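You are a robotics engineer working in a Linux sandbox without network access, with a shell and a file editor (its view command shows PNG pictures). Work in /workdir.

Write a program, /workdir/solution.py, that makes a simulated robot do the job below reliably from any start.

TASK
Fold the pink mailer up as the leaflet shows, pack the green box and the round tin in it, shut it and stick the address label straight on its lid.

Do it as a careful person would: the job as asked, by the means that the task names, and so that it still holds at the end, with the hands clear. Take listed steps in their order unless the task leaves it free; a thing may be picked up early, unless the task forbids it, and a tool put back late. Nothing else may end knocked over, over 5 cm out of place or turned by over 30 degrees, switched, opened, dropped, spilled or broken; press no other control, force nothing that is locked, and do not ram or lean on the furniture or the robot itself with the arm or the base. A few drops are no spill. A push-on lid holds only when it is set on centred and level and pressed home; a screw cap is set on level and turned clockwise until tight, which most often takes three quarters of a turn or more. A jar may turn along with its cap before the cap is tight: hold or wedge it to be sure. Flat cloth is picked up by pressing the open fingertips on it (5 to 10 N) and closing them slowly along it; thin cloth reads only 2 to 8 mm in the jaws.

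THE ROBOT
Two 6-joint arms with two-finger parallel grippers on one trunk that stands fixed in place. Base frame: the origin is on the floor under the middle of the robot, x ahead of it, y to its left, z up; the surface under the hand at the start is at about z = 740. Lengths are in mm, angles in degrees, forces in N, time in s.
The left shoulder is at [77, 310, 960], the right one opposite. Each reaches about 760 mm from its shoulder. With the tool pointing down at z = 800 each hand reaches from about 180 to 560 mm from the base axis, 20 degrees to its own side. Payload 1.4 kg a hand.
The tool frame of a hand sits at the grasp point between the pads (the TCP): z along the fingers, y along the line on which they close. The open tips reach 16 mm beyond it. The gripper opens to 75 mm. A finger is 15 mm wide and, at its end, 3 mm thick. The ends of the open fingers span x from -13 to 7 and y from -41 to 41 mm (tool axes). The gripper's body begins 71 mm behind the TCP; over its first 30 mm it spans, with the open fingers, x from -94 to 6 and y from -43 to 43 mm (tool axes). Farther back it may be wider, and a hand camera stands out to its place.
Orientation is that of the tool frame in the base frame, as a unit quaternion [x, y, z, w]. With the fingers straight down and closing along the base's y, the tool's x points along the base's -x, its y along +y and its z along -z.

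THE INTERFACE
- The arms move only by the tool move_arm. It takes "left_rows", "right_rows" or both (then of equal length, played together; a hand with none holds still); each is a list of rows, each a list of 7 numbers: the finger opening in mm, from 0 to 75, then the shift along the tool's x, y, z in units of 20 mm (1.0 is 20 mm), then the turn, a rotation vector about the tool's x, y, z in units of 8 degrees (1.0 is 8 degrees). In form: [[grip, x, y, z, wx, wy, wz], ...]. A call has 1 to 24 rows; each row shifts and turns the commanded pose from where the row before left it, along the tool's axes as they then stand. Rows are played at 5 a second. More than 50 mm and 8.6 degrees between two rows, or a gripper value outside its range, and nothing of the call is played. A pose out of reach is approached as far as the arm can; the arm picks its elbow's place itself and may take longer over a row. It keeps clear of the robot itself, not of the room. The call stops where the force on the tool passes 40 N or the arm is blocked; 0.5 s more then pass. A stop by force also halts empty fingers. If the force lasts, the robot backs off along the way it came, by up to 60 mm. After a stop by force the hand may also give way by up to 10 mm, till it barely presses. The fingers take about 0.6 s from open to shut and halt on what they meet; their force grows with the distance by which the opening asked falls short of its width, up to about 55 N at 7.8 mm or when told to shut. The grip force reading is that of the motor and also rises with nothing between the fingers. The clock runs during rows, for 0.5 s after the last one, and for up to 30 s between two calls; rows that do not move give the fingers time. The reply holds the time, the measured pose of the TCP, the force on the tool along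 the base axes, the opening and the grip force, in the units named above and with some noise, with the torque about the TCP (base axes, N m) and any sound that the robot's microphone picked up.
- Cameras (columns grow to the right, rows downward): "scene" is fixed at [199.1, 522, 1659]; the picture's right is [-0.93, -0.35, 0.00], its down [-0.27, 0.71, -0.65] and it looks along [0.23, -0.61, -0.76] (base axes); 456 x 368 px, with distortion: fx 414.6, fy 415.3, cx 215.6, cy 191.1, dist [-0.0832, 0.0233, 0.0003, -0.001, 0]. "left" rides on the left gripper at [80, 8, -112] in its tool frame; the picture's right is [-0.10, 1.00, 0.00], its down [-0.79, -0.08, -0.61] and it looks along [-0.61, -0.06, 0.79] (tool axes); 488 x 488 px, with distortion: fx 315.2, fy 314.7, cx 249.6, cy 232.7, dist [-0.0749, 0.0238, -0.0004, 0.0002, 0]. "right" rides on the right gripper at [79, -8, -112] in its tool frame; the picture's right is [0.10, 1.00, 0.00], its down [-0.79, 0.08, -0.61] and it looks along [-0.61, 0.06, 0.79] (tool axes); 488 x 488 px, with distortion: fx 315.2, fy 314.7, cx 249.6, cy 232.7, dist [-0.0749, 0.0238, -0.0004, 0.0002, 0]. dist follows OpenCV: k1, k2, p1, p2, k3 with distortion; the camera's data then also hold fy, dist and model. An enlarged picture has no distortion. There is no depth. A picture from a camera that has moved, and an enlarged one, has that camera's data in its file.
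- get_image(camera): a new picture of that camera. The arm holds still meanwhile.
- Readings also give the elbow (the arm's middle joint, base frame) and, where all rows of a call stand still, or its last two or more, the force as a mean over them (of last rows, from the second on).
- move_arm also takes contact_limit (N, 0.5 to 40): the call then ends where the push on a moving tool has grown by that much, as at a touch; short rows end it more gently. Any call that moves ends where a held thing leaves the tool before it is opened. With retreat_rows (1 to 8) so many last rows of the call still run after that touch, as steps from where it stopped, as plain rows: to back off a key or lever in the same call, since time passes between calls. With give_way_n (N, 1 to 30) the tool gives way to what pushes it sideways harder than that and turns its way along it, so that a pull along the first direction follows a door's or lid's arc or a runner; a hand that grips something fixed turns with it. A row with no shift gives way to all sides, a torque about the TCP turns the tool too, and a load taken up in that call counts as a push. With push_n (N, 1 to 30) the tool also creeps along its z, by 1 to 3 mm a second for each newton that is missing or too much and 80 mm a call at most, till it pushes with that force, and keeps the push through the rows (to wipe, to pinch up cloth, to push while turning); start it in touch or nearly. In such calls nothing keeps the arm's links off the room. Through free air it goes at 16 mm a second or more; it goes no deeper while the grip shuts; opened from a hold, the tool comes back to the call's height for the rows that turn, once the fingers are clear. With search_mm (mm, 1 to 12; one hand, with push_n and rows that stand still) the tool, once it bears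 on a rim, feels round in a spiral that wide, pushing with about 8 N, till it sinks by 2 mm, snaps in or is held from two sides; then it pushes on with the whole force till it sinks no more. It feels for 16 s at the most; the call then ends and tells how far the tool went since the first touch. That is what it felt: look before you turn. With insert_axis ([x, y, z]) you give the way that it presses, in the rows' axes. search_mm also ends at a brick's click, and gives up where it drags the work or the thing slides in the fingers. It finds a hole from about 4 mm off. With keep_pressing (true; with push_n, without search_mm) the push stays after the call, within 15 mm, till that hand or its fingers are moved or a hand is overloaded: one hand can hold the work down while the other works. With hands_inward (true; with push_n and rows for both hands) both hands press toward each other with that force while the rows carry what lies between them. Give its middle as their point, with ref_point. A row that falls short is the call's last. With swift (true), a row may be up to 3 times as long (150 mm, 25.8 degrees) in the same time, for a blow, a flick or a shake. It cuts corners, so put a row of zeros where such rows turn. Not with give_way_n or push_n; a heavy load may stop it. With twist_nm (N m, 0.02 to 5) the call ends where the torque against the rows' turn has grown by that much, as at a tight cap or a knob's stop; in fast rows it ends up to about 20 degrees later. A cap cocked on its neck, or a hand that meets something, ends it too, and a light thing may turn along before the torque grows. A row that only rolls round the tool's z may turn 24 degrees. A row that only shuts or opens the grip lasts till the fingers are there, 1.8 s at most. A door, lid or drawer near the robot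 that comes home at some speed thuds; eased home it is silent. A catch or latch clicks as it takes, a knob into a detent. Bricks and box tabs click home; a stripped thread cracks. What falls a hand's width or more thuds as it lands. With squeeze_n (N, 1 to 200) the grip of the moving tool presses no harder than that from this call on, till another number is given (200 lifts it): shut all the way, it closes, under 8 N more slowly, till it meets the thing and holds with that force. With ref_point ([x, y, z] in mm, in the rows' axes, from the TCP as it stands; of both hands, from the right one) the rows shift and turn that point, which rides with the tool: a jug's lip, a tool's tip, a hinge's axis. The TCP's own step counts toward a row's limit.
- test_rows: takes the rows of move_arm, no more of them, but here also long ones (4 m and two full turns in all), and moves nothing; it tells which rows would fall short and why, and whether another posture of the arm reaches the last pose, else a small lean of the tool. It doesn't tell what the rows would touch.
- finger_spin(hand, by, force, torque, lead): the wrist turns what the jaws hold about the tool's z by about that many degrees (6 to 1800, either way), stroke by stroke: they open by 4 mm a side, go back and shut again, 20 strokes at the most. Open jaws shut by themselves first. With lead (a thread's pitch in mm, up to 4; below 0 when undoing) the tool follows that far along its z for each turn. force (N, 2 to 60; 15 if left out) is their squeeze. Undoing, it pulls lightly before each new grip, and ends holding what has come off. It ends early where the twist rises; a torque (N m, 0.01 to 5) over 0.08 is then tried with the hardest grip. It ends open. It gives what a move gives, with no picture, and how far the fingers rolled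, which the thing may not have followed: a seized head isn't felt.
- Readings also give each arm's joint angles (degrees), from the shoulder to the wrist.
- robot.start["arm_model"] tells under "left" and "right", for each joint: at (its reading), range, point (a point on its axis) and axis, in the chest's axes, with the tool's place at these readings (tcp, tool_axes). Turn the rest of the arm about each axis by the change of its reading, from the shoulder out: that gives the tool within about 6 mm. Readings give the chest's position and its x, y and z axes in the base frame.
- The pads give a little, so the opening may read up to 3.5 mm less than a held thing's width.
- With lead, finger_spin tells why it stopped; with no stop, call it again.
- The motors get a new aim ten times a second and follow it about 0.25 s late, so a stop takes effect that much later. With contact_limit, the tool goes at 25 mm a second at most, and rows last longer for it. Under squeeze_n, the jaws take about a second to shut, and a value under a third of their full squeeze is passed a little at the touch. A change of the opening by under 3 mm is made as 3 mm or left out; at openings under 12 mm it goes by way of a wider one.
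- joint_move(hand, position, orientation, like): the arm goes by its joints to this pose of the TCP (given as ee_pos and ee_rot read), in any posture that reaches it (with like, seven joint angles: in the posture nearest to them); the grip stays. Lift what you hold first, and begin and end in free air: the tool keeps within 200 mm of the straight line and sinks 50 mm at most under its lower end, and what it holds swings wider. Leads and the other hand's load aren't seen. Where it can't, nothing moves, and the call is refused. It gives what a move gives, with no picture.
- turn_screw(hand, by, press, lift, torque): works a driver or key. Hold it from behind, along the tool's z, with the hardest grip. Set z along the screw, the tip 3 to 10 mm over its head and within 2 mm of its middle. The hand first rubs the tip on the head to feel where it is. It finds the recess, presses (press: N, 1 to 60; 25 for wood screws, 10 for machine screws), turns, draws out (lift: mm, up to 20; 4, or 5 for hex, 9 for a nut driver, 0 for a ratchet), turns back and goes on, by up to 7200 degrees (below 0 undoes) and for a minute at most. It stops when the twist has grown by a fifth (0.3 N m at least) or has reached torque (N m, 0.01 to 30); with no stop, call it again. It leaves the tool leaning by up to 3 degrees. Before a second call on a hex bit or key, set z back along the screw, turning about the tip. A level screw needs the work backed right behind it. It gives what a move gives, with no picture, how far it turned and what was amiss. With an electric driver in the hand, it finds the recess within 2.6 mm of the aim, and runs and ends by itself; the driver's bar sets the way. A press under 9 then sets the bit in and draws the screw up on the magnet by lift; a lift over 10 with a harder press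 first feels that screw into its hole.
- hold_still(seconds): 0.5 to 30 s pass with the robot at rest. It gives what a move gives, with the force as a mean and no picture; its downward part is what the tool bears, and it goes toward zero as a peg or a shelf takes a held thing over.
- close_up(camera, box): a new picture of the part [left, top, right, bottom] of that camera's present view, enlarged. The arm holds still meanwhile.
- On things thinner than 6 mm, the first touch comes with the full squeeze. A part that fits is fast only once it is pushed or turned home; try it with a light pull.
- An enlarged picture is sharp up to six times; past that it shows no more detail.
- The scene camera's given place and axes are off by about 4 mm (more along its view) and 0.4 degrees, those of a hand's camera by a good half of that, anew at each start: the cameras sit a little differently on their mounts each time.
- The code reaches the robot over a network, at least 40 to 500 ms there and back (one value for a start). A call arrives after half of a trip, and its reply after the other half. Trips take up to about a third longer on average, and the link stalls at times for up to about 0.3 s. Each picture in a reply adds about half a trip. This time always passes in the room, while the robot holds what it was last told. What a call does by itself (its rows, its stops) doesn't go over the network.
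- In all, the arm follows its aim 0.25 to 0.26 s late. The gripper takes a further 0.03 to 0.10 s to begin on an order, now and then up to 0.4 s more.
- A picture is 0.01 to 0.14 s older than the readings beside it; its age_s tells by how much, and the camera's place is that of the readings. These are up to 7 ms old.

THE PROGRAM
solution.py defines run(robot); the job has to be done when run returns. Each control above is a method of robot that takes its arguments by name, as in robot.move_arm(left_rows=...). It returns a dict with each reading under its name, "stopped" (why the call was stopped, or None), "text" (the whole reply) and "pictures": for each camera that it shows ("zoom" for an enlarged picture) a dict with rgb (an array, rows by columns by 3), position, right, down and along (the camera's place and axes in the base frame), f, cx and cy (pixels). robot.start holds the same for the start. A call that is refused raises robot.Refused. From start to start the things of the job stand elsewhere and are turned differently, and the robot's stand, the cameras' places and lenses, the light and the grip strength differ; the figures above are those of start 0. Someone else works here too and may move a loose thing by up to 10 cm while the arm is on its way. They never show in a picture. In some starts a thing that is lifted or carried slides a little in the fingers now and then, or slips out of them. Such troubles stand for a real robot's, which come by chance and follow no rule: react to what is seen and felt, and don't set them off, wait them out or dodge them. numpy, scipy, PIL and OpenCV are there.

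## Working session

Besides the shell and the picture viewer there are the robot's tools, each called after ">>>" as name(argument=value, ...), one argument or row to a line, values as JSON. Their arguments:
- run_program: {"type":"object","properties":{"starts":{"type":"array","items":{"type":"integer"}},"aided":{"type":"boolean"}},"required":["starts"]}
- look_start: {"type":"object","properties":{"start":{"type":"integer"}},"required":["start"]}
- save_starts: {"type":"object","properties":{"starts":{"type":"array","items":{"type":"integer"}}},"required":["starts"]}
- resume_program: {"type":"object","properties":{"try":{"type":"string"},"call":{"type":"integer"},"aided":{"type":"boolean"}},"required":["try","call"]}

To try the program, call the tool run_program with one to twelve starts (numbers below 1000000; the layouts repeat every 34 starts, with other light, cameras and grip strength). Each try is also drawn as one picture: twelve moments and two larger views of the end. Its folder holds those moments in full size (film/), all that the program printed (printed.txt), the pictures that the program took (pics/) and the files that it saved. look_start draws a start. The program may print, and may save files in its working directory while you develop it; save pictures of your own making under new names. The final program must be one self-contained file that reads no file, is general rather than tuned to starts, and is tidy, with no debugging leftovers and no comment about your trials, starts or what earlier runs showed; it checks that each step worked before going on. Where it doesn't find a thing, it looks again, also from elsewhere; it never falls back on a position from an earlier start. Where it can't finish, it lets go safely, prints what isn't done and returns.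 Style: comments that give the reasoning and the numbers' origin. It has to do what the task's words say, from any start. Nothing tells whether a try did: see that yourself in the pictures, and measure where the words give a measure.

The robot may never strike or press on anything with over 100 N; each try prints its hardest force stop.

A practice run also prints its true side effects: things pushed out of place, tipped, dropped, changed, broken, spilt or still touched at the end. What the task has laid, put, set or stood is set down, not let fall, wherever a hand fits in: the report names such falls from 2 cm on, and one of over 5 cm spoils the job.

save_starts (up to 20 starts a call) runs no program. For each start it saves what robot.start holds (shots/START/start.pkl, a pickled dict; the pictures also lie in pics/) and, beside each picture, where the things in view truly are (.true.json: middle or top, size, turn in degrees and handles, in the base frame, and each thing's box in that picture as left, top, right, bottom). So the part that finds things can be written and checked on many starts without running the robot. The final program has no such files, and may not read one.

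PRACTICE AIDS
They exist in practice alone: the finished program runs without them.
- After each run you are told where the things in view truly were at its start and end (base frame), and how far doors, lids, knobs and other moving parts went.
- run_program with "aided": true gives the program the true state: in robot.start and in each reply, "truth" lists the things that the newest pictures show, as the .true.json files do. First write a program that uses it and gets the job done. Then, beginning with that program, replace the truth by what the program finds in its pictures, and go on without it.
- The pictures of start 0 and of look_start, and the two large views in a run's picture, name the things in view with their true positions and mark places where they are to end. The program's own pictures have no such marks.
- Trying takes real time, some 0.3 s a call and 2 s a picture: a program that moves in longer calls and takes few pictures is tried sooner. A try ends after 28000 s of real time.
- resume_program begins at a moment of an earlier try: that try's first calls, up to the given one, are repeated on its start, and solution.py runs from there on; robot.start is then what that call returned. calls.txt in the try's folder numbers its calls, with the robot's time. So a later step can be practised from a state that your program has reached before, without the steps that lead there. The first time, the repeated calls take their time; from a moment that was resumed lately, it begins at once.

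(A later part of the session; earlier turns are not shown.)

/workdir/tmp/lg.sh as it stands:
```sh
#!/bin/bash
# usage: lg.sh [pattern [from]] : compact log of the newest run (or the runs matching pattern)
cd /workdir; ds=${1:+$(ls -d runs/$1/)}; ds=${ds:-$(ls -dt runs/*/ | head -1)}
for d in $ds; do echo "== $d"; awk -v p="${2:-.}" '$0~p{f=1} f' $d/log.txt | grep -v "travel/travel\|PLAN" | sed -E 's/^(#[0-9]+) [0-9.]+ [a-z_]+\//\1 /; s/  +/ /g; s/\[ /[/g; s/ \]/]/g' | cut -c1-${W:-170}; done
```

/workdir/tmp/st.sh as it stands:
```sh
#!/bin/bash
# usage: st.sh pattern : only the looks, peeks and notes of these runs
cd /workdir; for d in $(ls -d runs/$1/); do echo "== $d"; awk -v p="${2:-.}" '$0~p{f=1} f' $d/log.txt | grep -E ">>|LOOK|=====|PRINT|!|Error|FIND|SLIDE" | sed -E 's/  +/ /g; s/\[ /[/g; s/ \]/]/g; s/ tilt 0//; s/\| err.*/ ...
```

>>> run_program(
  starts=[107,116,111,119,124,128,133,130],
  aided=true,
)

```text
start 107: the program ran to its end; ended at 110 s after 92 calls; force stops 0; side effects: none; picture: runs/094_start107/film.png
truly, at the start (base frame, mm): pink mailer middle [338.0, -79.0, 741.0], turned -88.0 degrees; green box middle [502.0, 187.0, 749.0], turned -137.0 degrees; pink mailer inside top [342.0, -79.0, 743.0], turned -88.0 degrees; round tin middle [325.0, 218.0, 748.0], turned -100.0 degrees; address label middle [443.0, -295.0, 815.0], turned -103.0 degrees; pink mailer left inner wall middle [331.0, 102.0, 741.0], turned to 0.0 degrees (shut 90.0, open 0.0); pink mailer left wall top middle [332.0, 70.0, 741.0], turned to 0.0 degrees (shut 90.0, open 0.0); pink mailer left outer wall middle [333.0, 38.0, 741.0], turned to -0.0 degrees (shut 90.0, open 0.0); pink mailer left front ear middle [252.0, 26.0,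 741.0], turned to -0.0 degrees (shut 90.0, open 0.0); pink mailer left back ear middle [415.0, 32.0, 741.0], turned to 0.0 degrees (shut 90.0, open 0.0); pink mailer right front ear middle [260.0, -191.0, 741.0], turned to -0.0 degrees (shut 90.0, open 0.0); pink mailer right outer wall middle [342.0, -197.0, 741.0], turned to -0.0 degrees (shut 90.0, open 0.0); pink mailer right wall top middle [343.0, -229.0, 741.0], turned to 0.0 degrees (shut 90.0, open 0.0); pink mailer front wall middle [255.0, -82.0, 741.0], turned to 0.0 degrees (shut 90.0, open 0.0); pink mailer right inner wall middle [344.0, -261.0, 741.0], turned to 0.0 degrees (shut 90.0, open 0.0); pink mailer left lid wing middle [499.0, 25.0, 741.0], turned to 0.0 degrees (shut 90.0, open 0.0)
truly, at the end (base frame, mm): pink mailer middle [338.0, -80.0, 742.0], turned -89.0 degrees; green box middle [502.0, 187.0, 749.0], turned -137.0 degrees; pink mailer inside top [341.0, -80.0, 743.0], turned -89.0 degrees; address label middle [443.0, -295.0, 815.0], turned -103.0 degrees; pink mailer right inner wall middle [342.0, -262.0, 743.0], turned to 0.4 degrees (shut 90.0, open 0.0); pink mailer right wall top middle [341.0, -230.0, 742.0], turned to 0.6 degrees (shut 90.0, open 0.0); pink mailer right outer wall middle [340.0, -198.0, 742.0], turned to 0.9 degrees (shut 90.0, open 0.0); pink mailer right front ear middle [259.0, -191.0, 742.0], turned to 1.4 degrees (shut 90.0, open 0.0); label feeder middle [485.0, -305.0, 777.0], turned -103.0 degrees; pink mailer left front ear middle [253.0, 26.0, 742.0], turned to -0.0 degrees (shut 90.0, open 0.0); pink mailer right back ear middle [421.0, -187.0, 748.0], turned to 4.4 degrees (shut 90.0, open 0.0); pink mailer left outer wall middle [335.0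, 37.0, 742.0], turned to 0.0 degrees (shut 90.0, open 0.0); pink mailer left wall top middle [334.0, 70.0, 742.0], turned to -0.0 degrees (shut 90.0, open 0.0); pink mailer left inner wall middle [333.0, 101.0, 742.0], turned to -0.0 degrees (shut 90.0, open 0.0); pink mailer front wall middle [255.0, -82.0, 742.0], turned to 0.0 degrees (shut 90.0, open 0.0); pink mailer left back ear middle [416.0, 30.0, 746.0], turned to -0.0 degrees (shut 90.0, open 0.0)
truly, parts that move: pink mailer left inner wall turns from 90 (shut) to 0 (open) degrees: 0 at the start, 0 to 0 on the way, -0 at the end; pink mailer left wall top turns from 90 (shut) to 0 (open) degrees: 0 at the start, 0 to 0 on the way, -0 at the end; pink mailer left outer wall turns from 90 (shut) to 0 (open) degrees: -0 at the start, -0.1 to -0 on the way, 0 at the end; pink mailer left front ear turns from 90 (shut) to 0 (open) degrees: -0 at the start, -0 to -0 on the way, -0 at the end; pink mailer left back ear turns from 90 (shut) to 0 (open) degrees: 0 at the start, 0 to 0 on the way, -0 at the end; pink mailer right front ear turns from 90 (shut) to 0 (open) degrees: -0 at the start, -0 to 2.3 on the way, 1.4 at the end; pink mailer right outer wall turns from 90 (shut) to 0 (open) degrees: -0 at the start, -0 to 4.7 on the way, 0.9 at the end; pink mailer right wall top turns from 90 (shut) to 0 (open) degrees: 0 at the start, 0 to 0.6 on the way, 0.6 at the end
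raising the back wall: the lid is not in the jaws
FAILED raising the back wall

start 116: the program ran to its end; ended at 110 s after 92 calls; force stops 0; side effects: none; picture: runs/094_start116/film.png
truly, at the start (base frame, mm): pink mailer middle [321.0, -39.0, 741.0], turned -86.0 degrees; green box middle [361.0, 203.0, 749.0], turned -12.0 degrees; pink mailer inside top [325.0, -39.0, 743.0], turned -86.0 degrees; round tin middle [466.0, 218.0, 748.0], turned 32.0 degrees; address label middle [453.0, -302.0, 815.0], turned -99.0 degrees; pink mailer right outer wall middle [330.0, -156.0, 741.0], turned to -0.0 degrees (shut 90.0, open 0.0); pink mailer left inner wall middle [307.0, 142.0, 741.0], turned to 0.0 degrees (shut 90.0, open 0.0); pink mailer right wall top middle [332.0, -189.0, 741.0], turned to 0.0 degrees (shut 90.0, open 0.0); pink mailer right front ear middle [248.0, -154.0, 741.0], turned to -0.0 degrees (shut 90.0, open 0.0); pink mailer left wall top middle [309.0, 110.0, 741.0], turned to 0.0 degrees (shut 90.0, open 0.0); pink mailer right inner wall middle [335.0, -220.0, 741.0], turned to 0.0 degrees (shut 90.0, open 0.0); pink mailer right back ear middle [410.0, -141.0, 741.0], turned to 0.0 degrees (shut 90.0, open 0.0); pink mailer left back ear middle [394.0, 75.0, 741.0], turned to 0.0 degrees (shut 90.0, open 0.0); pink mailer left outer wall middle [312.0, 78.0, 741.0], turned to -0.0 degrees (shut 90.0, open 0.0); pink mailer front wall middle [238.0, -45.0, 741.0], turned to 0.0 degrees (shut 90.0, open 0.0); pink mailer back wall middle [404.0, -33.0, 741.0], turned to -0.0 degrees (shut 90.0, open 0.0)
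truly, at the end (base frame, mm): pink mailer middle [321.0, -40.0, 742.0], turned -86.0 degrees; green box middle [361.0, 203.0, 749.0], turned -12.0 degrees; pink mailer inside top [325.0, -40.0, 743.0], turned -86.0 degrees; round tin middle [466.0, 218.0, 748.0], turned 32.0 degrees; address label middle [453.0, -302.0, 815.0], turned -99.0 degrees; pink mailer right inner wall middle [334.0, -221.0, 743.0], turned to 0.2 degrees (shut 90.0, open 0.0); pink mailer right wall top middle [332.0, -190.0, 742.0], turned to 0.3 degrees (shut 90.0, open 0.0); pink mailer right front ear middle [247.0, -154.0, 742.0], turned to 1.4 degrees (shut 90.0, open 0.0); pink mailer right outer wall middle [330.0, -157.0, 742.0], turned to 0.9 degrees (shut 90.0, open 0.0); pink mailer left front ear middle [232.0, 63.0, 742.0], turned to -0.0 degrees (shut 90.0, open 0.0); pink mailer left outer wall middle [313.0, 77.0, 742.0], turned to 0.0 degrees (shut 90.0, open 0.0); pink mailer left wall top middle [311.0, 109.0, 742.0], turned to -0.0 degrees (shut 90.0, open 0.0); pink mailer left inner wall middle [309.0, 141.0, 742.0], turned to -0.0 degrees (shut 90.0, open 0.0); pink mailer right back ear middle [410.0, -143.0, 748.0], turned to 4.1 degrees (shut 90.0, open 0.0); label feeder middle [496.0, -309.0, 777.0], turned -99.0 degrees; pink mailer front wall middle [239.0, -46.0, 742.0], turned to 0.0 degrees (shut 90.0, open 0.0)
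truly, parts that move: pink mailer right outer wall turns from 90 (shut) to 0 (open) degrees: -0 at the start, -0 to 4 on the way, 0.9 at the end; pink mailer left inner wall turns from 90 (shut) to 0 (open) degrees: 0 at the start, 0 to 0 on the way, -0 at the end; pink mailer right wall top turns from 90 (shut) to 0 (open) degrees: 0 at the start, 0 to 0.3 on the way, 0.3 at the end; pink mailer right front ear turns from 90 (shut) to 0 (open) degrees: -0 at the start, -0 to 3.6 on the way, 1.4 at the end; pink mailer left wall top turns from 90 (shut) to 0 (open) degrees: 0 at the start, 0 to 0 on the way, -0 at the end; pink mailer right inner wall turns from 90 (shut) to 0 (open) degrees: 0 at the start, 0 to 0.2 on the way, 0.2 at the end; pink mailer right back ear turns from 90 (shut) to 0 (open) degrees: 0 at the start, 0 to 19.3 on the way, 4.1 at the end; pink mailer left back ear turns from 90 (shut) to 0 (open) degrees: 0 at the start, 0 to 0 on the way, -0 at the end
raising the back wall: the lid is not in the jaws
FAILED raising the back wall

start 111: the program ran to its end; ended at 140 s after 102 calls; force stops 0; side effects: none; picture: runs/094_start111/film.png
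truly, at the start (base frame, mm): pink mailer middle [269.0, 58.0, 741.0], turned -79.0 degrees; green box middle [513.0, 304.0, 749.0], turned -47.0 degrees; pink mailer inside top [273.0, 58.0, 743.0], turned -79.0 degrees; round tin middle [415.0, 272.0, 748.0], turned 115.0 degrees; address label middle [431.0, -188.0, 815.0], turned -107.0 degrees; pink mailer left inner wall middle [234.0, 236.0, 741.0], turned to 0.0 degrees (shut 90.0, open 0.0); pink mailer left back ear middle [328.0, 180.0, 741.0], turned to 0.0 degrees (shut 90.0, open 0.0); pink mailer left wall top middle [240.0, 205.0, 741.0], turned to 0.0 degrees (shut 90.0, open 0.0); pink mailer left outer wall middle [246.0, 173.0, 741.0], turned to -0.0 degrees (shut 90.0, open 0.0); pink mailer right outer wall middle [292.0, -58.0, 741.0], turned to -0.0 degrees (shut 90.0, open 0.0); pink mailer right wall top middle [298.0, -89.0, 741.0], turned to 0.0 degrees (shut 90.0, open 0.0); pink mailer right front ear middle [210.0, -65.0, 741.0], turned to -0.0 degrees (shut 90.0, open 0.0); pink mailer left lid wing middle [412.0, 186.0, 741.0], turned to 0.0 degrees (shut 90.0, open 0.0); pink mailer right inner wall middle [304.0, -120.0, 741.0], turned to 0.0 degrees (shut 90.0, open 0.0); pink mailer right back ear middle [370.0, -33.0, 741.0], turned to 0.0 degrees (shut 90.0, open 0.0); pink mailer front wall middle [188.0, 42.0, 741.0], turned to 0.0 degrees (shut 90.0, open 0.0)
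truly, at the end (base frame, mm): pink mailer middle [280.0, 34.0, 742.0], turned -78.0 degrees; green box middle [513.0, 304.0, 749.0], turned -47.0 degrees; pink mailer inside top [284.0, 35.0, 743.0], turned -78.0 degrees; round tin middle [415.0, 272.0, 748.0], turned 115.0 degrees; address label middle [431.0, -188.0, 815.0], turned -107.0 degrees; pink mailer right inner wall middle [318.0, -144.0, 743.0], turned to 0.4 degrees (shut 90.0, open 0.0); pink mailer right wall top middle [311.0, -113.0, 742.0], turned to 0.6 degrees (shut 90.0, open 0.0); pink mailer right front ear middle [223.0, -89.0, 742.0], turned to 1.4 degrees (shut 90.0, open 0.0); pink mailer right outer wall middle [304.0, -81.0, 742.0], turned to 0.8 degrees (shut 90.0, open 0.0); pink mailer left wall top middle [249.0, 181.0, 742.0], turned to -0.0 degrees (shut 90.0, open 0.0); pink mailer left outer wall middle [256.0, 149.0, 742.0], turned to 0.0 degrees (shut 90.0, open 0.0); pink mailer left front ear middle [178.0, 123.0, 742.0], turned to -0.0 degrees (shut 90.0, open 0.0); pink mailer left inner wall middle [242.0, 212.0, 742.0], turned to -0.0 degrees (shut 90.0, open 0.0); label feeder middle [472.0, -201.0, 777.0], turned -107.0 degrees; pink mailer right back ear middle [382.0, -55.0, 748.0], turned to 4.7 degrees (shut 90.0, open 0.0); pink mailer left back ear middle [337.0, 157.0, 746.0], turned to 0.1 degrees (shut 90.0, open 0.0)
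truly, parts that move: pink mailer left inner wall turns from 90 (shut) to 0 (open) degrees: 0 at the start, 0 to 0 on the way, -0 at the end; pink mailer left back ear turns from 90 (shut) to 0 (open) degrees: 0 at the start, 0 to 0.1 on the way, 0.1 at the end; pink mailer left wall top turns from 90 (shut) to 0 (open) degrees: 0 at the start, 0 to 0 on the way, -0 at the end; pink mailer left outer wall turns from 90 (shut) to 0 (open) degrees: -0 at the start, -0.2 to -0 on the way, 0 at the end; pink mailer right outer wall turns from 90 (shut) to 0 (open) degrees: -0 at the start, -0 to 4.4 on the way, 0.8 at the end; pink mailer right wall top turns from 90 (shut) to 0 (open) degrees: 0 at the start, 0 to 0.6 on the way, 0.6 at the end; pink mailer right front ear turns from 90 (shut) to 0 (open) degrees: -0 at the start, -0 to 4 on the way, 1.4 at the end; pink mailer left lid wing turns from 90 (shut) to 0 (open) degrees: 0 at the start, 0 to 28.7 on the way, 28.6 at the end
raising the back wall: the lid is not in the jaws
FAILED raising the back wall

start 119: the program ran to its end; ended at 156 s after 104 calls; force stops 0; side effects: none; picture: runs/094_start119/film.png
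truly, at the start (base frame, mm): pink mailer middle [341.0, 26.0, 741.0], turned -110.0 degrees; green box middle [685.0, 156.0, 749.0], turned 10.0 degrees; pink mailer inside top [345.0, 25.0, 743.0], turned -110.0 degrees; round tin middle [513.0, 249.0, 748.0], turned -44.0 degrees; address label middle [522.0, -232.0, 815.0], turned -89.0 degrees; pink mailer right outer wall middle [301.0, -84.0, 741.0], turned to -0.0 degrees (shut 90.0, open 0.0); pink mailer left inner wall middle [403.0, 197.0, 741.0], turned to 0.0 degrees (shut 90.0, open 0.0); pink mailer left wall top middle [393.0, 167.0, 741.0], turned to 0.0 degrees (shut 90.0, open 0.0); pink mailer right wall top middle [290.0, -115.0, 741.0], turned to 0.0 degrees (shut 90.0, open 0.0); pink mailer right back ear middle [381.0, -104.0, 741.0], turned to 0.0 degrees (shut 90.0, open 0.0); pink mailer left outer wall middle [381.0, 136.0, 741.0], turned to -0.0 degrees (shut 90.0, open 0.0); pink mailer right inner wall middle [279.0, -145.0, 741.0], turned to 0.0 degrees (shut 90.0, open 0.0); pink mailer left front ear middle [302.0, 156.0, 741.0], turned to -0.0 degrees (shut 90.0, open 0.0); pink mailer right front ear middle [227.0, -48.0, 741.0], turned to -0.0 degrees (shut 90.0, open 0.0); pink mailer left back ear middle [455.0, 100.0, 741.0], turned to 0.0 degrees (shut 90.0, open 0.0); pink mailer back wall middle [419.0, -2.0, 741.0], turned to -0.0 degrees (shut 90.0, open 0.0)
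truly, at the end (base frame, mm): pink mailer middle [348.0, 111.0, 742.0], turned -113.0 degrees; green box middle [685.0, 156.0, 749.0], turned 10.0 degrees; pink mailer inside top [352.0, 109.0, 743.0], turned -113.0 degrees; round tin middle [513.0, 249.0, 748.0], turned -44.0 degrees; address label middle [522.0, -232.0, 815.0], turned -89.0 degrees; pink mailer right inner wall middle [276.0, -56.0, 742.0], turned to 0.0 degrees (shut 90.0, open 0.0); pink mailer right wall top middle [289.0, -27.0, 742.0], turned to -0.0 degrees (shut 90.0, open 0.0); pink mailer right outer wall middle [301.0, 3.0, 742.0], turned to 0.0 degrees (shut 90.0, open 0.0); pink mailer right front ear middle [230.0, 43.0, 742.0], turned to -0.0 degrees (shut 90.0, open 0.0); pink mailer left front ear middle [316.0, 243.0, 742.0], turned to 1.3 degrees (shut 90.0, open 0.0); pink mailer right back ear middle [380.0, -21.0, 746.0], turned to 0.1 degrees (shut 90.0, open 0.0); pink mailer front wall middle [272.0, 143.0, 742.0], turned to 0.2 degrees (shut 90.0, open 0.0); pink mailer left outer wall middle [395.0, 218.0, 742.0], turned to 0.9 degrees (shut 90.0, open 0.0); pink mailer left wall top middle [408.0, 248.0, 742.0], turned to 0.5 degrees (shut 90.0, open 0.0); pink mailer right lid wing middle [459.0, -41.0, 769.0], turned to 30.1 degrees (shut 90.0, open 0.0); pink mailer left inner wall middle [420.0, 277.0, 743.0], turned to 0.3 degrees (shut 90.0, open 0.0)
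truly, parts that move: pink mailer right outer wall turns from 90 (shut) to 0 (open) degrees: -0 at the start, -0.2 to -0 on the way, 0 at the end; pink mailer left inner wall turns from 90 (shut) to 0 (open) degrees: 0 at the start, 0 to 0.3 on the way, 0.3 at the end; pink mailer left wall top turns from 90 (shut) to 0 (open) degrees: 0 at the start, 0 to 0.5 on the way, 0.5 at the end; pink mailer right wall top turns from 90 (shut) to 0 (open) degrees: 0 at the start, 0 to 0 on the way, -0 at the end; pink mailer right back ear turns from 90 (shut) to 0 (open) degrees: 0 at the start, 0 to 0.1 on the way, 0.1 at the end; pink mailer left outer wall turns from 90 (shut) to 0 (open) degrees: -0 at the start, -0 to 4.4 on the way, 0.9 at the end; pink mailer right inner wall turns from 90 (shut) to 0 (open) degrees: 0 at the start, 0 to 0 on the way, 0 at the end; pink mailer left front ear turns from 90 (shut) to 0 (open) degrees: -0 at the start, -0 to 3.9 on the way, 1.3 at the end
raising the back wall: the lid is not in the jaws
FAILED raising the back wall

start 124: the program ran to its end; ended at 137 s after 92 calls; force stops 0; side effects: none; picture: runs/094_start124/film.png
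truly, at the start (base frame, mm): pink mailer middle [263.0, 41.0, 741.0], turned -98.0 degrees; green box middle [448.0, 240.0, 749.0], turned -8.0 degrees; pink mailer inside top [267.0, 40.0, 743.0], turned -98.0 degrees; round tin middle [383.0, 351.0, 748.0], turned 43.0 degrees; address label middle [470.0, -242.0, 815.0], turned -93.0 degrees; pink mailer right outer wall middle [247.0, -76.0, 741.0], turned to -0.0 degrees (shut 90.0, open 0.0); pink mailer right back ear middle [329.0, -78.0, 741.0], turned to 0.0 degrees (shut 90.0, open 0.0); pink mailer right wall top middle [242.0, -108.0, 741.0], turned to 0.0 degrees (shut 90.0, open 0.0); pink mailer back wall middle [345.0, 29.0, 741.0], turned to -0.0 degrees (shut 90.0, open 0.0); pink mailer right inner wall middle [238.0, -139.0, 741.0], turned to 0.0 degrees (shut 90.0, open 0.0); pink mailer right front ear middle [167.0, -55.0, 741.0], turned to -0.0 degrees (shut 90.0, open 0.0); pink mailer front wall middle [181.0, 52.0, 741.0], turned to 0.0 degrees (shut 90.0, open 0.0); pink mailer left inner wall middle [288.0, 221.0, 741.0], turned to 0.0 degrees (shut 90.0, open 0.0); pink mailer right lid wing middle [413.0, -80.0, 741.0], turned to 0.0 degrees (shut 90.0, open 0.0); pink mailer left wall top middle [284.0, 189.0, 741.0], turned to 0.0 degrees (shut 90.0, open 0.0); pink mailer lid middle [426.0, 18.0, 741.0], turned to -0.0 degrees (shut 90.0, open 0.0)
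truly, at the end (base frame, mm): pink mailer middle [264.0, 40.0, 742.0], turned -99.0 degrees; green box middle [448.0, 240.0, 749.0], turned -8.0 degrees; pink mailer inside top [268.0, 39.0, 743.0], turned -99.0 degrees; round tin middle [383.0, 351.0, 748.0], turned 43.0 degrees; address label middle [470.0, -242.0, 815.0], turned -93.0 degrees; pink mailer right inner wall middle [236.0, -140.0, 743.0], turned to 0.2 degrees (shut 90.0, open 0.0); pink mailer right wall top middle [241.0, -108.0, 742.0], turned to 0.5 degrees (shut 90.0, open 0.0); pink mailer right outer wall middle [246.0, -76.0, 742.0], turned to 0.8 degrees (shut 90.0, open 0.0); pink mailer right back ear middle [327.0, -80.0, 748.0], turned to 5.4 degrees (shut 90.0, open 0.0); pink mailer left front ear middle [199.0, 160.0, 742.0], turned to 0.0 degrees (shut 90.0, open 0.0); pink mailer right front ear middle [167.0, -55.0, 742.0], turned to 1.4 degrees (shut 90.0, open 0.0); pink mailer left outer wall middle [281.0, 156.0, 742.0], turned to 0.0 degrees (shut 90.0, open 0.0); pink mailer left wall top middle [286.0, 188.0, 742.0], turned to -0.0 degrees (shut 90.0, open 0.0); pink mailer front wall middle [182.0, 52.0, 742.0], turned to 0.0 degrees (shut 90.0, open 0.0); pink mailer left inner wall middle [291.0, 219.0, 742.0], turned to -0.0 degrees (shut 90.0, open 0.0); pink mailer right lid wing middle [411.0, -82.0, 758.0], turned to 0.1 degrees (shut 90.0, open 0.0)
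truly, parts that move: pink mailer right outer wall turns from 90 (shut) to 0 (open) degrees: -0 at the start, -0 to 4.6 on the way, 0.8 at the end; pink mailer right back ear turns from 90 (shut) to 0 (open) degrees: 0 at the start, 0 to 20.7 on the way, 5.4 at the end; pink mailer right wall top turns from 90 (shut) to 0 (open) degrees: 0 at the start, 0 to 0.5 on the way, 0.5 at the end; pink mailer back wall turns from 90 (shut) to 0 (open) degrees: -0 at the start, -0 to 11.4 on the way, 9.4 at the end; pink mailer right inner wall turns from 90 (shut) to 0 (open) degrees: 0 at the start, 0 to 0.2 on the way, 0.2 at the end; pink mailer right front ear turns from 90 (shut) to 0 (open) degrees: -0 at the start, -0 to 4.3 on the way, 1.4 at the end; pink mailer front wall turns from 90 (shut) to 0 (open) degrees: 0 at the start, 0 to 0 on the way, 0 at the end; pink mailer left inner wall turns from 90 (shut) to 0 (open) degrees: 0 at the start, 0 to 0 on the way, -0 at the end
raising the back wall: the lid is not in the jaws
FAILED raising the back wall

start 128: the program ran to its end; ended at 134 s after 92 calls; force stops 0; side effects: none; picture: runs/094_start128/film.png
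truly, at the start (base frame, mm): pink mailer middle [415.0, 54.0, 741.0], turned -52.0 degrees; green box middle [658.0, 353.0, 749.0], turned 125.0 degrees; pink mailer inside top [418.0, 56.0, 743.0], turned -52.0 degrees; round tin middle [374.0, 332.0, 748.0], turned 124.0 degrees; address label middle [570.0, -231.0, 815.0], turned -69.0 degrees; pink mailer front wall middle [350.0, 3.0, 741.0], turned to 0.0 degrees (shut 90.0, open 0.0); pink mailer right front ear middle [417.0, -82.0, 741.0], turned to -0.0 degrees (shut 90.0, open 0.0); pink mailer left inner wall middle [304.0, 197.0, 741.0], turned to 0.0 degrees (shut 90.0, open 0.0); pink mailer right outer wall middle [487.0, -39.0, 741.0], turned to -0.0 degrees (shut 90.0, open 0.0); pink mailer left wall top middle [323.0, 172.0, 741.0], turned to 0.0 degrees (shut 90.0, open 0.0); pink mailer left front ear middle [284.0, 90.0, 741.0], turned to -0.0 degrees (shut 90.0, open 0.0); pink mailer right wall top middle [507.0, -65.0, 741.0], turned to 0.0 degrees (shut 90.0, open 0.0); pink mailer left outer wall middle [343.0, 147.0, 741.0], turned to -0.0 degrees (shut 90.0, open 0.0); pink mailer left back ear middle [413.0, 190.0, 741.0], turned to 0.0 degrees (shut 90.0, open 0.0); pink mailer right inner wall middle [526.0, -90.0, 741.0], turned to 0.0 degrees (shut 90.0, open 0.0); pink mailer left lid wing middle [485.0, 232.0, 741.0], turned to 0.0 degrees (shut 90.0, open 0.0)
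truly, at the end (base frame, mm): pink mailer middle [399.0, -6.0, 742.0], turned -61.0 degrees; green box middle [658.0, 353.0, 749.0], turned 125.0 degrees; pink mailer inside top [403.0, -4.0, 743.0], turned -61.0 degrees; address label middle [570.0, -231.0, 815.0], turned -69.0 degrees; pink mailer right inner wall middle [488.0, -164.0, 742.0], turned to 0.0 degrees (shut 90.0, open 0.0); pink mailer right front ear middle [381.0, -140.0, 742.0], turned to 0.0 degrees (shut 90.0, open 0.0); pink mailer right wall top middle [473.0, -136.0, 742.0], turned to 0.0 degrees (shut 90.0, open 0.0); pink mailer right outer wall middle [457.0, -108.0, 742.0], turned to 0.0 degrees (shut 90.0, open 0.0); label feeder middle [610.0, -216.0, 777.0], turned -69.0 degrees; pink mailer left wall top middle [326.0, 125.0, 742.0], turned to -0.0 degrees (shut 90.0, open 0.0); pink mailer left outer wall middle [341.0, 97.0, 742.0], turned to 0.0 degrees (shut 90.0, open 0.0); pink mailer left inner wall middle [310.0, 152.0, 742.0], turned to 0.0 degrees (shut 90.0, open 0.0); pink mailer left back ear middle [417.0, 129.0, 742.0], turned to 0.0 degrees (shut 90.0, open 0.0); pink mailer left front ear middle [275.0, 49.0, 742.0], turned to 0.0 degrees (shut 90.0, open 0.0); pink mailer right back ear middle [524.0, -60.0, 742.0], turned to 0.0 degrees (shut 90.0, open 0.0); pink mailer front wall middle [327.0, -46.0, 742.0], turned to 0.1 degrees (shut 90.0, open 0.0)
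truly, parts that move: pink mailer front wall turns from 90 (shut) to 0 (open) degrees: 0 at the start, 0 to 0.1 on the way, 0.1 at the end; pink mailer right front ear turns from 90 (shut) to 0 (open) degrees: -0 at the start, -0 to -0 on the way, 0 at the end; pink mailer left inner wall turns from 90 (shut) to 0 (open) degrees: 0 at the start, 0 to 0 on the way, 0 at the end; pink mailer right outer wall turns from 90 (shut) to 0 (open) degrees: -0 at the start, -0 to -0 on the way, 0 at the end; pink mailer left wall top turns from 90 (shut) to 0 (open) degrees: 0 at the start, 0 to 0 on the way, -0 at the end; pink mailer left front ear turns from 90 (shut) to 0 (open) degrees: -0 at the start, -0 to -0 on the way, 0 at the end; pink mailer right wall top turns from 90 (shut) to 0 (open) degrees: 0 at the start, 0 to 0 on the way, 0 at the end; pink mailer left outer wall turns from 90 (shut) to 0 (open) degrees: -0 at the start, -0 to 0.1 on the way, 0 at the end
raising the back wall: the right hand has no free way to [508. -51. 793.]
FAILED raising the back wall

start 133: the program ran to its end; ended at 150 s after 92 calls; force stops 0; side effects: none; picture: runs/094_start133/film.png
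truly, at the start (base frame, mm): pink mailer middle [222.0, 97.0, 741.0], turned -88.0 degrees; green box middle [359.0, 336.0, 749.0], turned 109.0 degrees; pink mailer inside top [226.0, 97.0, 743.0], turned -88.0 degrees; round tin middle [505.0, 323.0, 748.0], turned -96.0 degrees; address label middle [429.0, -215.0, 815.0], turned -70.0 degrees; pink mailer right outer wall middle [226.0, -20.0, 741.0], turned to -0.0 degrees (shut 90.0, open 0.0); pink mailer right back ear middle [307.0, -8.0, 741.0], turned to 0.0 degrees (shut 90.0, open 0.0); pink mailer right wall top middle [227.0, -52.0, 741.0], turned to 0.0 degrees (shut 90.0, open 0.0); pink mailer left back ear middle [299.0, 209.0, 741.0], turned to 0.0 degrees (shut 90.0, open 0.0); pink mailer right inner wall middle [228.0, -84.0, 741.0], turned to 0.0 degrees (shut 90.0, open 0.0); pink mailer left lid wing middle [383.0, 201.0, 741.0], turned to 0.0 degrees (shut 90.0, open 0.0); pink mailer left wall top middle [216.0, 247.0, 741.0], turned to 0.0 degrees (shut 90.0, open 0.0); pink mailer left outer wall middle [217.0, 215.0, 741.0], turned to -0.0 degrees (shut 90.0, open 0.0); pink mailer left inner wall middle [215.0, 279.0, 741.0], turned to 0.0 degrees (shut 90.0, open 0.0); pink mailer right front ear middle [144.0, -14.0, 741.0], turned to -0.0 degrees (shut 90.0, open 0.0); pink mailer right lid wing middle [390.0, 5.0, 741.0], turned to 0.0 degrees (shut 90.0, open 0.0)
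truly, at the end (base frame, mm): pink mailer middle [225.0, 98.0, 742.0], turned -89.0 degrees; green box middle [359.0, 336.0, 749.0], turned 109.0 degrees; pink mailer inside top [229.0, 98.0, 743.0], turned -89.0 degrees; round tin middle [505.0, 323.0, 748.0], turned -96.0 degrees; address label middle [429.0, -215.0, 815.0], turned -70.0 degrees; pink mailer right inner wall middle [230.0, -84.0, 742.0], turned to 0.0 degrees (shut 90.0, open 0.0); pink mailer right wall top middle [229.0, -52.0, 742.0], turned to 0.0 degrees (shut 90.0, open 0.0); pink mailer right outer wall middle [228.0, -20.0, 742.0], turned to 0.0 degrees (shut 90.0, open 0.0); pink mailer right front ear middle [146.0, -13.0, 742.0], turned to 0.3 degrees (shut 90.0, open 0.0); pink mailer left wall top middle [222.0, 248.0, 742.0], turned to -0.0 degrees (shut 90.0, open 0.0); pink mailer left outer wall middle [222.0, 215.0, 742.0], turned to 0.0 degrees (shut 90.0, open 0.0); pink mailer left inner wall middle [221.0, 280.0, 742.0], turned to -0.0 degrees (shut 90.0, open 0.0); pink mailer right back ear middle [309.0, -9.0, 742.0], turned to 1.2 degrees (shut 90.0, open 0.0); pink mailer left front ear middle [141.0, 205.0, 742.0], turned to 0.0 degrees (shut 90.0, open 0.0); pink mailer left back ear middle [304.0, 208.0, 742.0], turned to 0.0 degrees (shut 90.0, open 0.0); pink mailer front wall middle [143.0, 96.0, 742.0], turned to 0.0 degrees (shut 90.0, open 0.0)
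truly, parts that move: pink mailer right outer wall turns from 90 (shut) to 0 (open) degrees: -0 at the start, -0 to 0.4 on the way, 0 at the end; pink mailer right back ear turns from 90 (shut) to 0 (open) degrees: 0 at the start, 0 to 1.2 on the way, 1.2 at the end; pink mailer right wall top turns from 90 (shut) to 0 (open) degrees: 0 at the start, 0 to 0.1 on the way, 0 at the end; pink mailer left back ear turns from 90 (shut) to 0 (open) degrees: 0 at the start, 0 to 0 on the way, 0 at the end; pink mailer right inner wall turns from 90 (shut) to 0 (open) degrees: 0 at the start, 0 to 0 on the way, 0 at the end; pink mailer left lid wing turns from 90 (shut) to 0 (open) degrees: 0 at the start, -0.2 to 0 on the way, 0 at the end; pink mailer left wall top turns from 90 (shut) to 0 (open) degrees: 0 at the start, 0 to 0 on the way, -0 at the end; pink mailer left outer wall turns from 90 (shut) to 0 (open) degrees: -0 at the start, -0 to -0 on the way, 0 at the end
raising the back wall: the lid is not in the jaws
FAILED raising the back wall

start 130: the program ran to its end; ended at 119 s after 92 calls; force stops 0; side effects: none; picture: runs/094_start130/film.png
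truly, at the start (base frame, mm): pink mailer middle [358.0, -22.0, 741.0], turned -59.0 degrees; green box middle [560.0, 219.0, 749.0], turned 161.0 degrees; pink mailer inside top [362.0, -20.0, 743.0], turned -59.0 degrees; round tin middle [510.0, 322.0, 748.0], turned -63.0 degrees; address label middle [539.0, -182.0, 815.0], turned -86.0 degrees; green lead middle [285.0, 528.0, 743.0]; blue lead middle [365.0, 528.0, 743.0]; green plug middle [305.0, 661.0, 747.0], turned -9.0 degrees; blue plug middle [345.0, 651.0, 747.0], turned -174.0 degrees; green plug middle [265.0, 661.0, 747.0], turned -12.0 degrees; pink mailer front wall middle [287.0, -64.0, 741.0], turned to 0.0 degrees (shut 90.0, open 0.0); blue plug middle [385.0, 651.0, 747.0], turned -150.0 degrees; stylus stand middle [480.0, 560.0, 797.0], turned -90.0 degrees; pink mailer left front ear middle [232.0, 29.0, 741.0], turned to -0.0 degrees (shut 90.0, open 0.0); pink mailer right front ear middle [344.0, -157.0, 741.0], turned to -0.0 degrees (shut 90.0, open 0.0); earth block middle [480.0, 458.0, 760.0], turned -90.0 degrees
truly, at the end (base frame, mm): pink mailer middle [358.0, -21.0, 742.0], turned -59.0 degrees; green box middle [560.0, 219.0, 749.0], turned 161.0 degrees; pink mailer inside top [362.0, -19.0, 743.0], turned -59.0 degrees; round tin middle [510.0, 322.0, 748.0], turned -63.0 degrees; address label middle [539.0, -182.0, 815.0], turned -86.0 degrees; pink mailer right inner wall middle [451.0, -177.0, 742.0], turned to 0.0 degrees (shut 90.0, open 0.0); pink mailer right front ear middle [344.0, -157.0, 742.0], turned to 0.3 degrees (shut 90.0, open 0.0); pink mailer right wall top middle [435.0, -150.0, 742.0], turned to 0.2 degrees (shut 90.0, open 0.0); pink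 mailer right outer wall middle [418.0, -122.0, 742.0], turned to 0.0 degrees (shut 90.0, open 0.0); pink mailer left wall top middle [281.0, 107.0, 742.0], turned to -0.0 degrees (shut 90.0, open 0.0); pink mailer left outer wall middle [298.0, 80.0, 742.0], turned to 0.0 degrees (shut 90.0, open 0.0); pink mailer left inner wall middle [265.0, 135.0, 742.0], turned to -0.0 degrees (shut 90.0, open 0.0); label feeder middle [582.0, -179.0, 777.0], turned -86.0 degrees; pink mailer left back ear middle [373.0, 114.0, 742.0], turned to 0.0 degrees (shut 90.0, open 0.0); pink mailer left front ear middle [232.0, 30.0, 742.0], turned to -0.0 degrees (shut 90.0, open 0.0); pink mailer right back ear middle [484.0, -73.0, 742.0], turned to 1.0 degrees (shut 90.0, open 0.0)
truly, parts that move: pink mailer front wall turns from 90 (shut) to 0 (open) degrees: 0 at the start, 0 to 0.2 on the way, 0.2 at the end; pink mailer left front ear turns from 90 (shut) to 0 (open) degrees: -0 at the start, -0 to -0 on the way, -0 at the end; pink mailer right front ear turns from 90 (shut) to 0 (open) degrees: -0 at the start, -0 to 0.3 on the way, 0.3 at the end; pink mailer right wall top turns from 90 (shut) to 0 (open) degrees: 0 at the start, 0 to 0.2 on the way, 0.2 at the end; pink mailer left inner wall turns from 90 (shut) to 0 (open) degrees: 0 at the start, 0 to 0 on the way, -0 at the end; pink mailer left wall top turns from 90 (shut) to 0 (open) degrees: 0 at the start, 0 to 0 on the way, -0 at the end; pink mailer left back ear turns from 90 (shut) to 0 (open) degrees: 0 at the start, 0 to 0 on the way, 0 at the end; pink mailer left outer wall turns from 90 (shut) to 0 (open) degrees: -0 at the start, -0 to 0.1 on the way, 0 at the end
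raising the back wall: the lid is not in the jaws
FAILED raising the back wall
```

```bash
cd /workdir; W=150 tmp/lg.sh '094*107' 'LOOK'; W=120 tmp/st.sh '094*' ck0 | grep -v "====\|PRINT"; W=150 tmp/lg.sh '094*130' 'LOOK' | sed -n 5,12p
```

```text
== runs/094_start107/
#61 LOOK r true [323.4 -72.6 2.8] tilt 0 | moved [0. 0. 0.] | err [0. 0. 0.] {} 0.0s
#63 lift_lid L3 at [180.9 118.8 34.9] d [1.3 -1.3 0.5] r [-0. 0.2 -0.] F [-3.7 1.7 1.3] w 60.0 
#65 lift_lid R2 at [75.3 -93. 24.8] d [-2.3 -0.2 -1.] r [-0.2 0.2 0.2] F [1.3 -0.4 1.5] 
#66 lift_lid R2 at [76.2 -94.1 12.] d [-1.4 -1.3 0.2] r [-0.1 0.1 -0.] F [0.5 0.8 0.] 
#67 lift_lid R10 at [74.8 -90.3 -2.1] d [-2.8 2.5 0.1] r [0.5 0.7 0.1] F [3.4 -0.2 20.8] 
#68 lift_lid R2 at [73.2 -90.3 -2.3] d [-4.4 2.5 -0.1] r [0.6 1.1 0.1] F [0.2 -1. 21.4] w 70.5 
#69 lift_lid R6 at [71.3 -89.1 7.7] d [-2.2 3.1 -2.] r [0.9 0.7 0.7] F [1.5 0.5 17.7] w 66.7 
#70 >> [322.4 -72.6 2.8] tilt 0 B=12 Rbe=18
#71 lift_lid L5 at [179. 91.1 34.9] d [1.7 3.5 -2.3] r [0.3 -0. 0.6] F [5.8 -2.3 -5.5] w 60.0 
#72 lift_lid R2 at [74.2 -90.1 9.] d [0.7 2.1 -0.7] r [0.7 -0.2 0.5] F [2.3 -0.8 16.9] 
#73 >> [322.4 -72.6 2.8] tilt 5 B=1 lid=1 Lw=4 Rbe=4 Ro=5
#74 let_go R14 at [55. -95.7 105.1] d [1.3 0.6 3.] r [-0.2 -0.3 0.1] F [3. 1. -2.2] 
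#76 hold_base R3 at [5. -56.2 17.5] d [-0. -1.2 -0.5] r [-0. 0.2 0.] F [-4.7 -1.8 2.2] w 49.9 
#77 hold_base R9 at [1. -53.2 1.9] d [-4. 1.8 -2.1] r [0.1 0.9 -0.1] F [0. 0. 15.9] w 49.9 
#78 >> [322.4 -73.6 1.8] tilt 0 B=6 lid=2 Lw=9 Rfe=1 Rbe=4 Ro=1
#80 lift_lid L25 at [37.5 94.5 126.4] d [-14.5 -0.3 0.6] r [0.1 3.2 -0.4] F [5.2 -2.2 -0.5] w 44.7 
#81 >> [322.4 -73.6 1.8] tilt 0 B=10 lid=2 Lw=9 Rfe=1 Rbe=4 Ro=1
#82 haul L3 at [38.9 55.4 130.9] d [-13.1 -9.4 5.2] r [-1.9 2. -1.4] F [-3.5 1. -0.2] w 44.7 
#83 haul L2 at [52.3 64.2 131.2] d [-11.9 -9.3 5.5] r [-1.8 2.2 -1.4] F [-8.9 1.7 -0.6] w 44.7 
#84 >> [322.4 -73.6 1.8] tilt 0 B=10 lid=2 Lw=30 Rfe=1 Rbe=4 Ro=1
#85 lift_lid L6 at [59.4 59.2 122.] d [-13.1 -2.8 2.2] r [-0.6 2.9 -1.] F [-2.6 1.1 0.3] w 0.0 
 PRINT raising the back wall: the lid is not in the jaws
#86 let_go L7 at [78.6 117.8 193.2] d [0.2 -0.8 2.2] r [-0.3 -0.1 -0.] F [-6.5 2.6 -2.1] w 36.0 
#87 let_go R13 at [6.2 -74.8 98.6] d [1.2 0.9 2.3] r [0. -0.6 -0.2] F [0.3 1.5 -3.2] w 49.9 
#92 LOOK l true [323.4 -73.6 1.8] tilt 0 B=10 lid=2 Lw=30 Rfe=1 Rbe=4 Ro=1 | moved [0. -1. -1.] | err [-0. 1. 1.] {'B': -10, 'Lw': -30, 'Rbe': -4} 0.0
===== FAILED raising the back wall
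 PRINT FAILED raising the back wall
== runs/094_start107/
#61 LOOK r true [323.4 -72.6 2.8] | moved [0. 0. 0.] 
#70 >> B=12 Rbe=18
#73 >> tilt 5 B=1 lid=1 Lw=4 Rbe=4 Ro=5
#78 >> B=6 lid=2 Lw=9 Rfe=1 Rbe=4 Ro=1
#81 >> B=10 lid=2 Lw=9 Rfe=1 Rbe=4 Ro=1
#84 >> B=10 lid=2 Lw=30 Rfe=1 Rbe=4 Ro=1
#92 LOOK l true [323.4 -73.6 1.8] B=10 lid=2 Lw=30 Rfe=1 Rbe=4 Ro=1 | moved [0. -1. -1.] 
== runs/094_start111/
#67 LOOK r true [283.1 35.1 11.9] | moved [-2.2 3.6 1.] 
#71 LOOK r true [283.1 35.1 11.9] | moved [0. 0. 0.] 
#80 >> B=13 Rbe=19
#83 >> tilt 4 B=2 lid=1 Lw=5 Rfe=4 Rbe=5 Ro=4
#88 >> B=6 lid=2 Lw=11 Rfe=1 Rbe=5 Ro=1
#91 >> B=9 lid=2 Lw=11 Rfe=1 Rbe=5 Ro=1
#94 >> B=9 lid=2 Lw=29 Rfe=1 Rbe=5 Ro=1
#102 LOOK l true [285.1 34. 11.9] B=9 lid=2 Lw=29 Rfe=1 Rbe=5 Ro=1 | moved [2. -1. 0.] 
== runs/094_start116/
#61 LOOK r true [320.6 -42.8 4.1] | moved [0. 0. 0.] 
#70 >> B=13 Rbe=19
#73 >> tilt 4 B=2 lid=1 Lw=5 Rfe=4 Rbe=4 Ro=4
#78 >> B=6 lid=2 Lw=10 Rfe=1 Rbe=4 Ro=1
#81 >> B=9 lid=2 Lw=28 Rfe=1 Rbe=4 Ro=1
#84 >> B=9 lid=2 Lw=28 Rfe=1 Rbe=4 Ro=1
#92 LOOK l true [320.6 -43.8 4.1] B=9 lid=2 Lw=28 Rfe=1 Rbe=4 Ro=1 | moved [0. -1. 0.] 
== runs/094_start119/
#69 LOOK l true [351.7 109.3 -24.2] | moved [-2.3 9. -4.] 
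#73 LOOK l true [351.7 109.3 -24.2] | moved [0. 0. 0.] 
#82 >> B=13 Lbe=18
#85 >> tilt 4 B=2 lid=1 Lfe=4 Lbe=4 Lo=4 Rw=5
#90 >> B=7 lid=2 Lfe=1 Lbe=4 Lo=1 Rw=10
#93 >> B=10 lid=2 Lfe=1 Lbe=4 Lo=1 Rw=10
#96 >> B=10 lid=2 Lfe=1 Lbe=4 Lo=1 Rw=30
#104 LOOK l true [351.7 110.3 -23.2] B=10 lid=2 Lfe=1 Lbe=4 Lo=1 Rw=30 | moved [0. 1. 1.] 
== runs/094_start124/
#61 LOOK r true [251.5 39.2 -7.9] | moved [0. 0. 0.] 
#70 >> B=11 Rbe=20
#73 >> tilt 5 B=1 lid=1 Lw=4 Rfe=4 Rbe=5 Ro=5
#78 >> B=6 lid=2 Lw=10 Rfe=1 Rbe=5 Ro=1
#81 >> B=9 lid=2 Lw=10 Rfe=1 Rbe=5 Ro=1
#84 >> B=9 lid=2 Lw=29 Rfe=1 Rbe=5 Ro=1
#92 LOOK l true [252.5 38.2 -8.9] B=9 lid=2 Lw=29 Rfe=1 Rbe=5 Ro=1 | moved [1. -1. -1.] 
== runs/094_start128/
#70 LOOK r true [402.1 -5.7 31.5] | moved [-2.8 -7.7 6.2] 
#81 LOOK r true [395.1 -6.7 28.5] | moved [-4.2 -4.9 5.] 
#85 LOOK r true [395.1 -6.7 28.5] | moved [0. 0. -0.] 
 ! travel: the right hand has no free way to [508. -51. 793.]
#92 LOOK l true [395.1 -6.7 28.5] | moved [0. 0. 0.] 
== runs/094_start130/
#61 LOOK r true [344.2 -16.1 31.8] | moved [0. 0. 0.] 
#70 >> Rbe=1
#73 >> Rbe=1
#78 >> Rbe=1
#81 >> Rbe=1
#84 >> Rbe=1
#92 LOOK l true [344.2 -15.1 31.8] Rbe=1 | moved [-0. 1. 0.] 
== runs/094_start133/
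#61 LOOK r true [219.3 100.8 3.2] | moved [0. 0. 0.] 
#70 >> Rbe=1
#73 >> Rbe=1
#78 >> Rbe=1
#81 >> Rbe=1
#84 >> Rbe=1
#92 LOOK l true [222.2 101.9 2.2] Rbe=1 | moved [3. 1.1 -1.] 
#66 lift_lid R2 at [77.2 -92.6 11.6] d [-0.4 0.2 -0.2] r [-0. -0.1 -0.1] F [3.4 0.5 0.4] 
#67 lift_lid R10 at [74.8 -92.4 -2.9] d [-2.8 0.4 -0.7] r [0.3 1. -0.1] F [-7. 0.5 20.7] 
#68 lift_lid R2 at [76.2 -91.6 -2.9] d [-1.4 1.2 -0.7] r [0. 0.7 0.1] F [0.9 -0.2 21.7] w 63.4 
#69 lift_lid R6 at [71.1 -91.3 6.] d [-2.4 1. -3.7] r [0.1 0.5 0.1] F [3.8 1.8 15.7] w 48.2 
#70 >> [343.2 -16.1 31.8] tilt 0 Rbe=1
#71 lift_lid L5 at [175.6 89.6 35.7] d [-1.7 2. -1.6] r [0.5 0.3 -0.] F [2.5 -1.7 -2.2] w 60.0 
#72 lift_lid R2 at [83.3 -91.6 9.8] d [9.8 0.7 0.1] r [-0.7 -2.1 0.4] F [1.3 -0.5 17.] 
#73 >> [345.2 -15.1 31.8] tilt 0 Rbe=1
```

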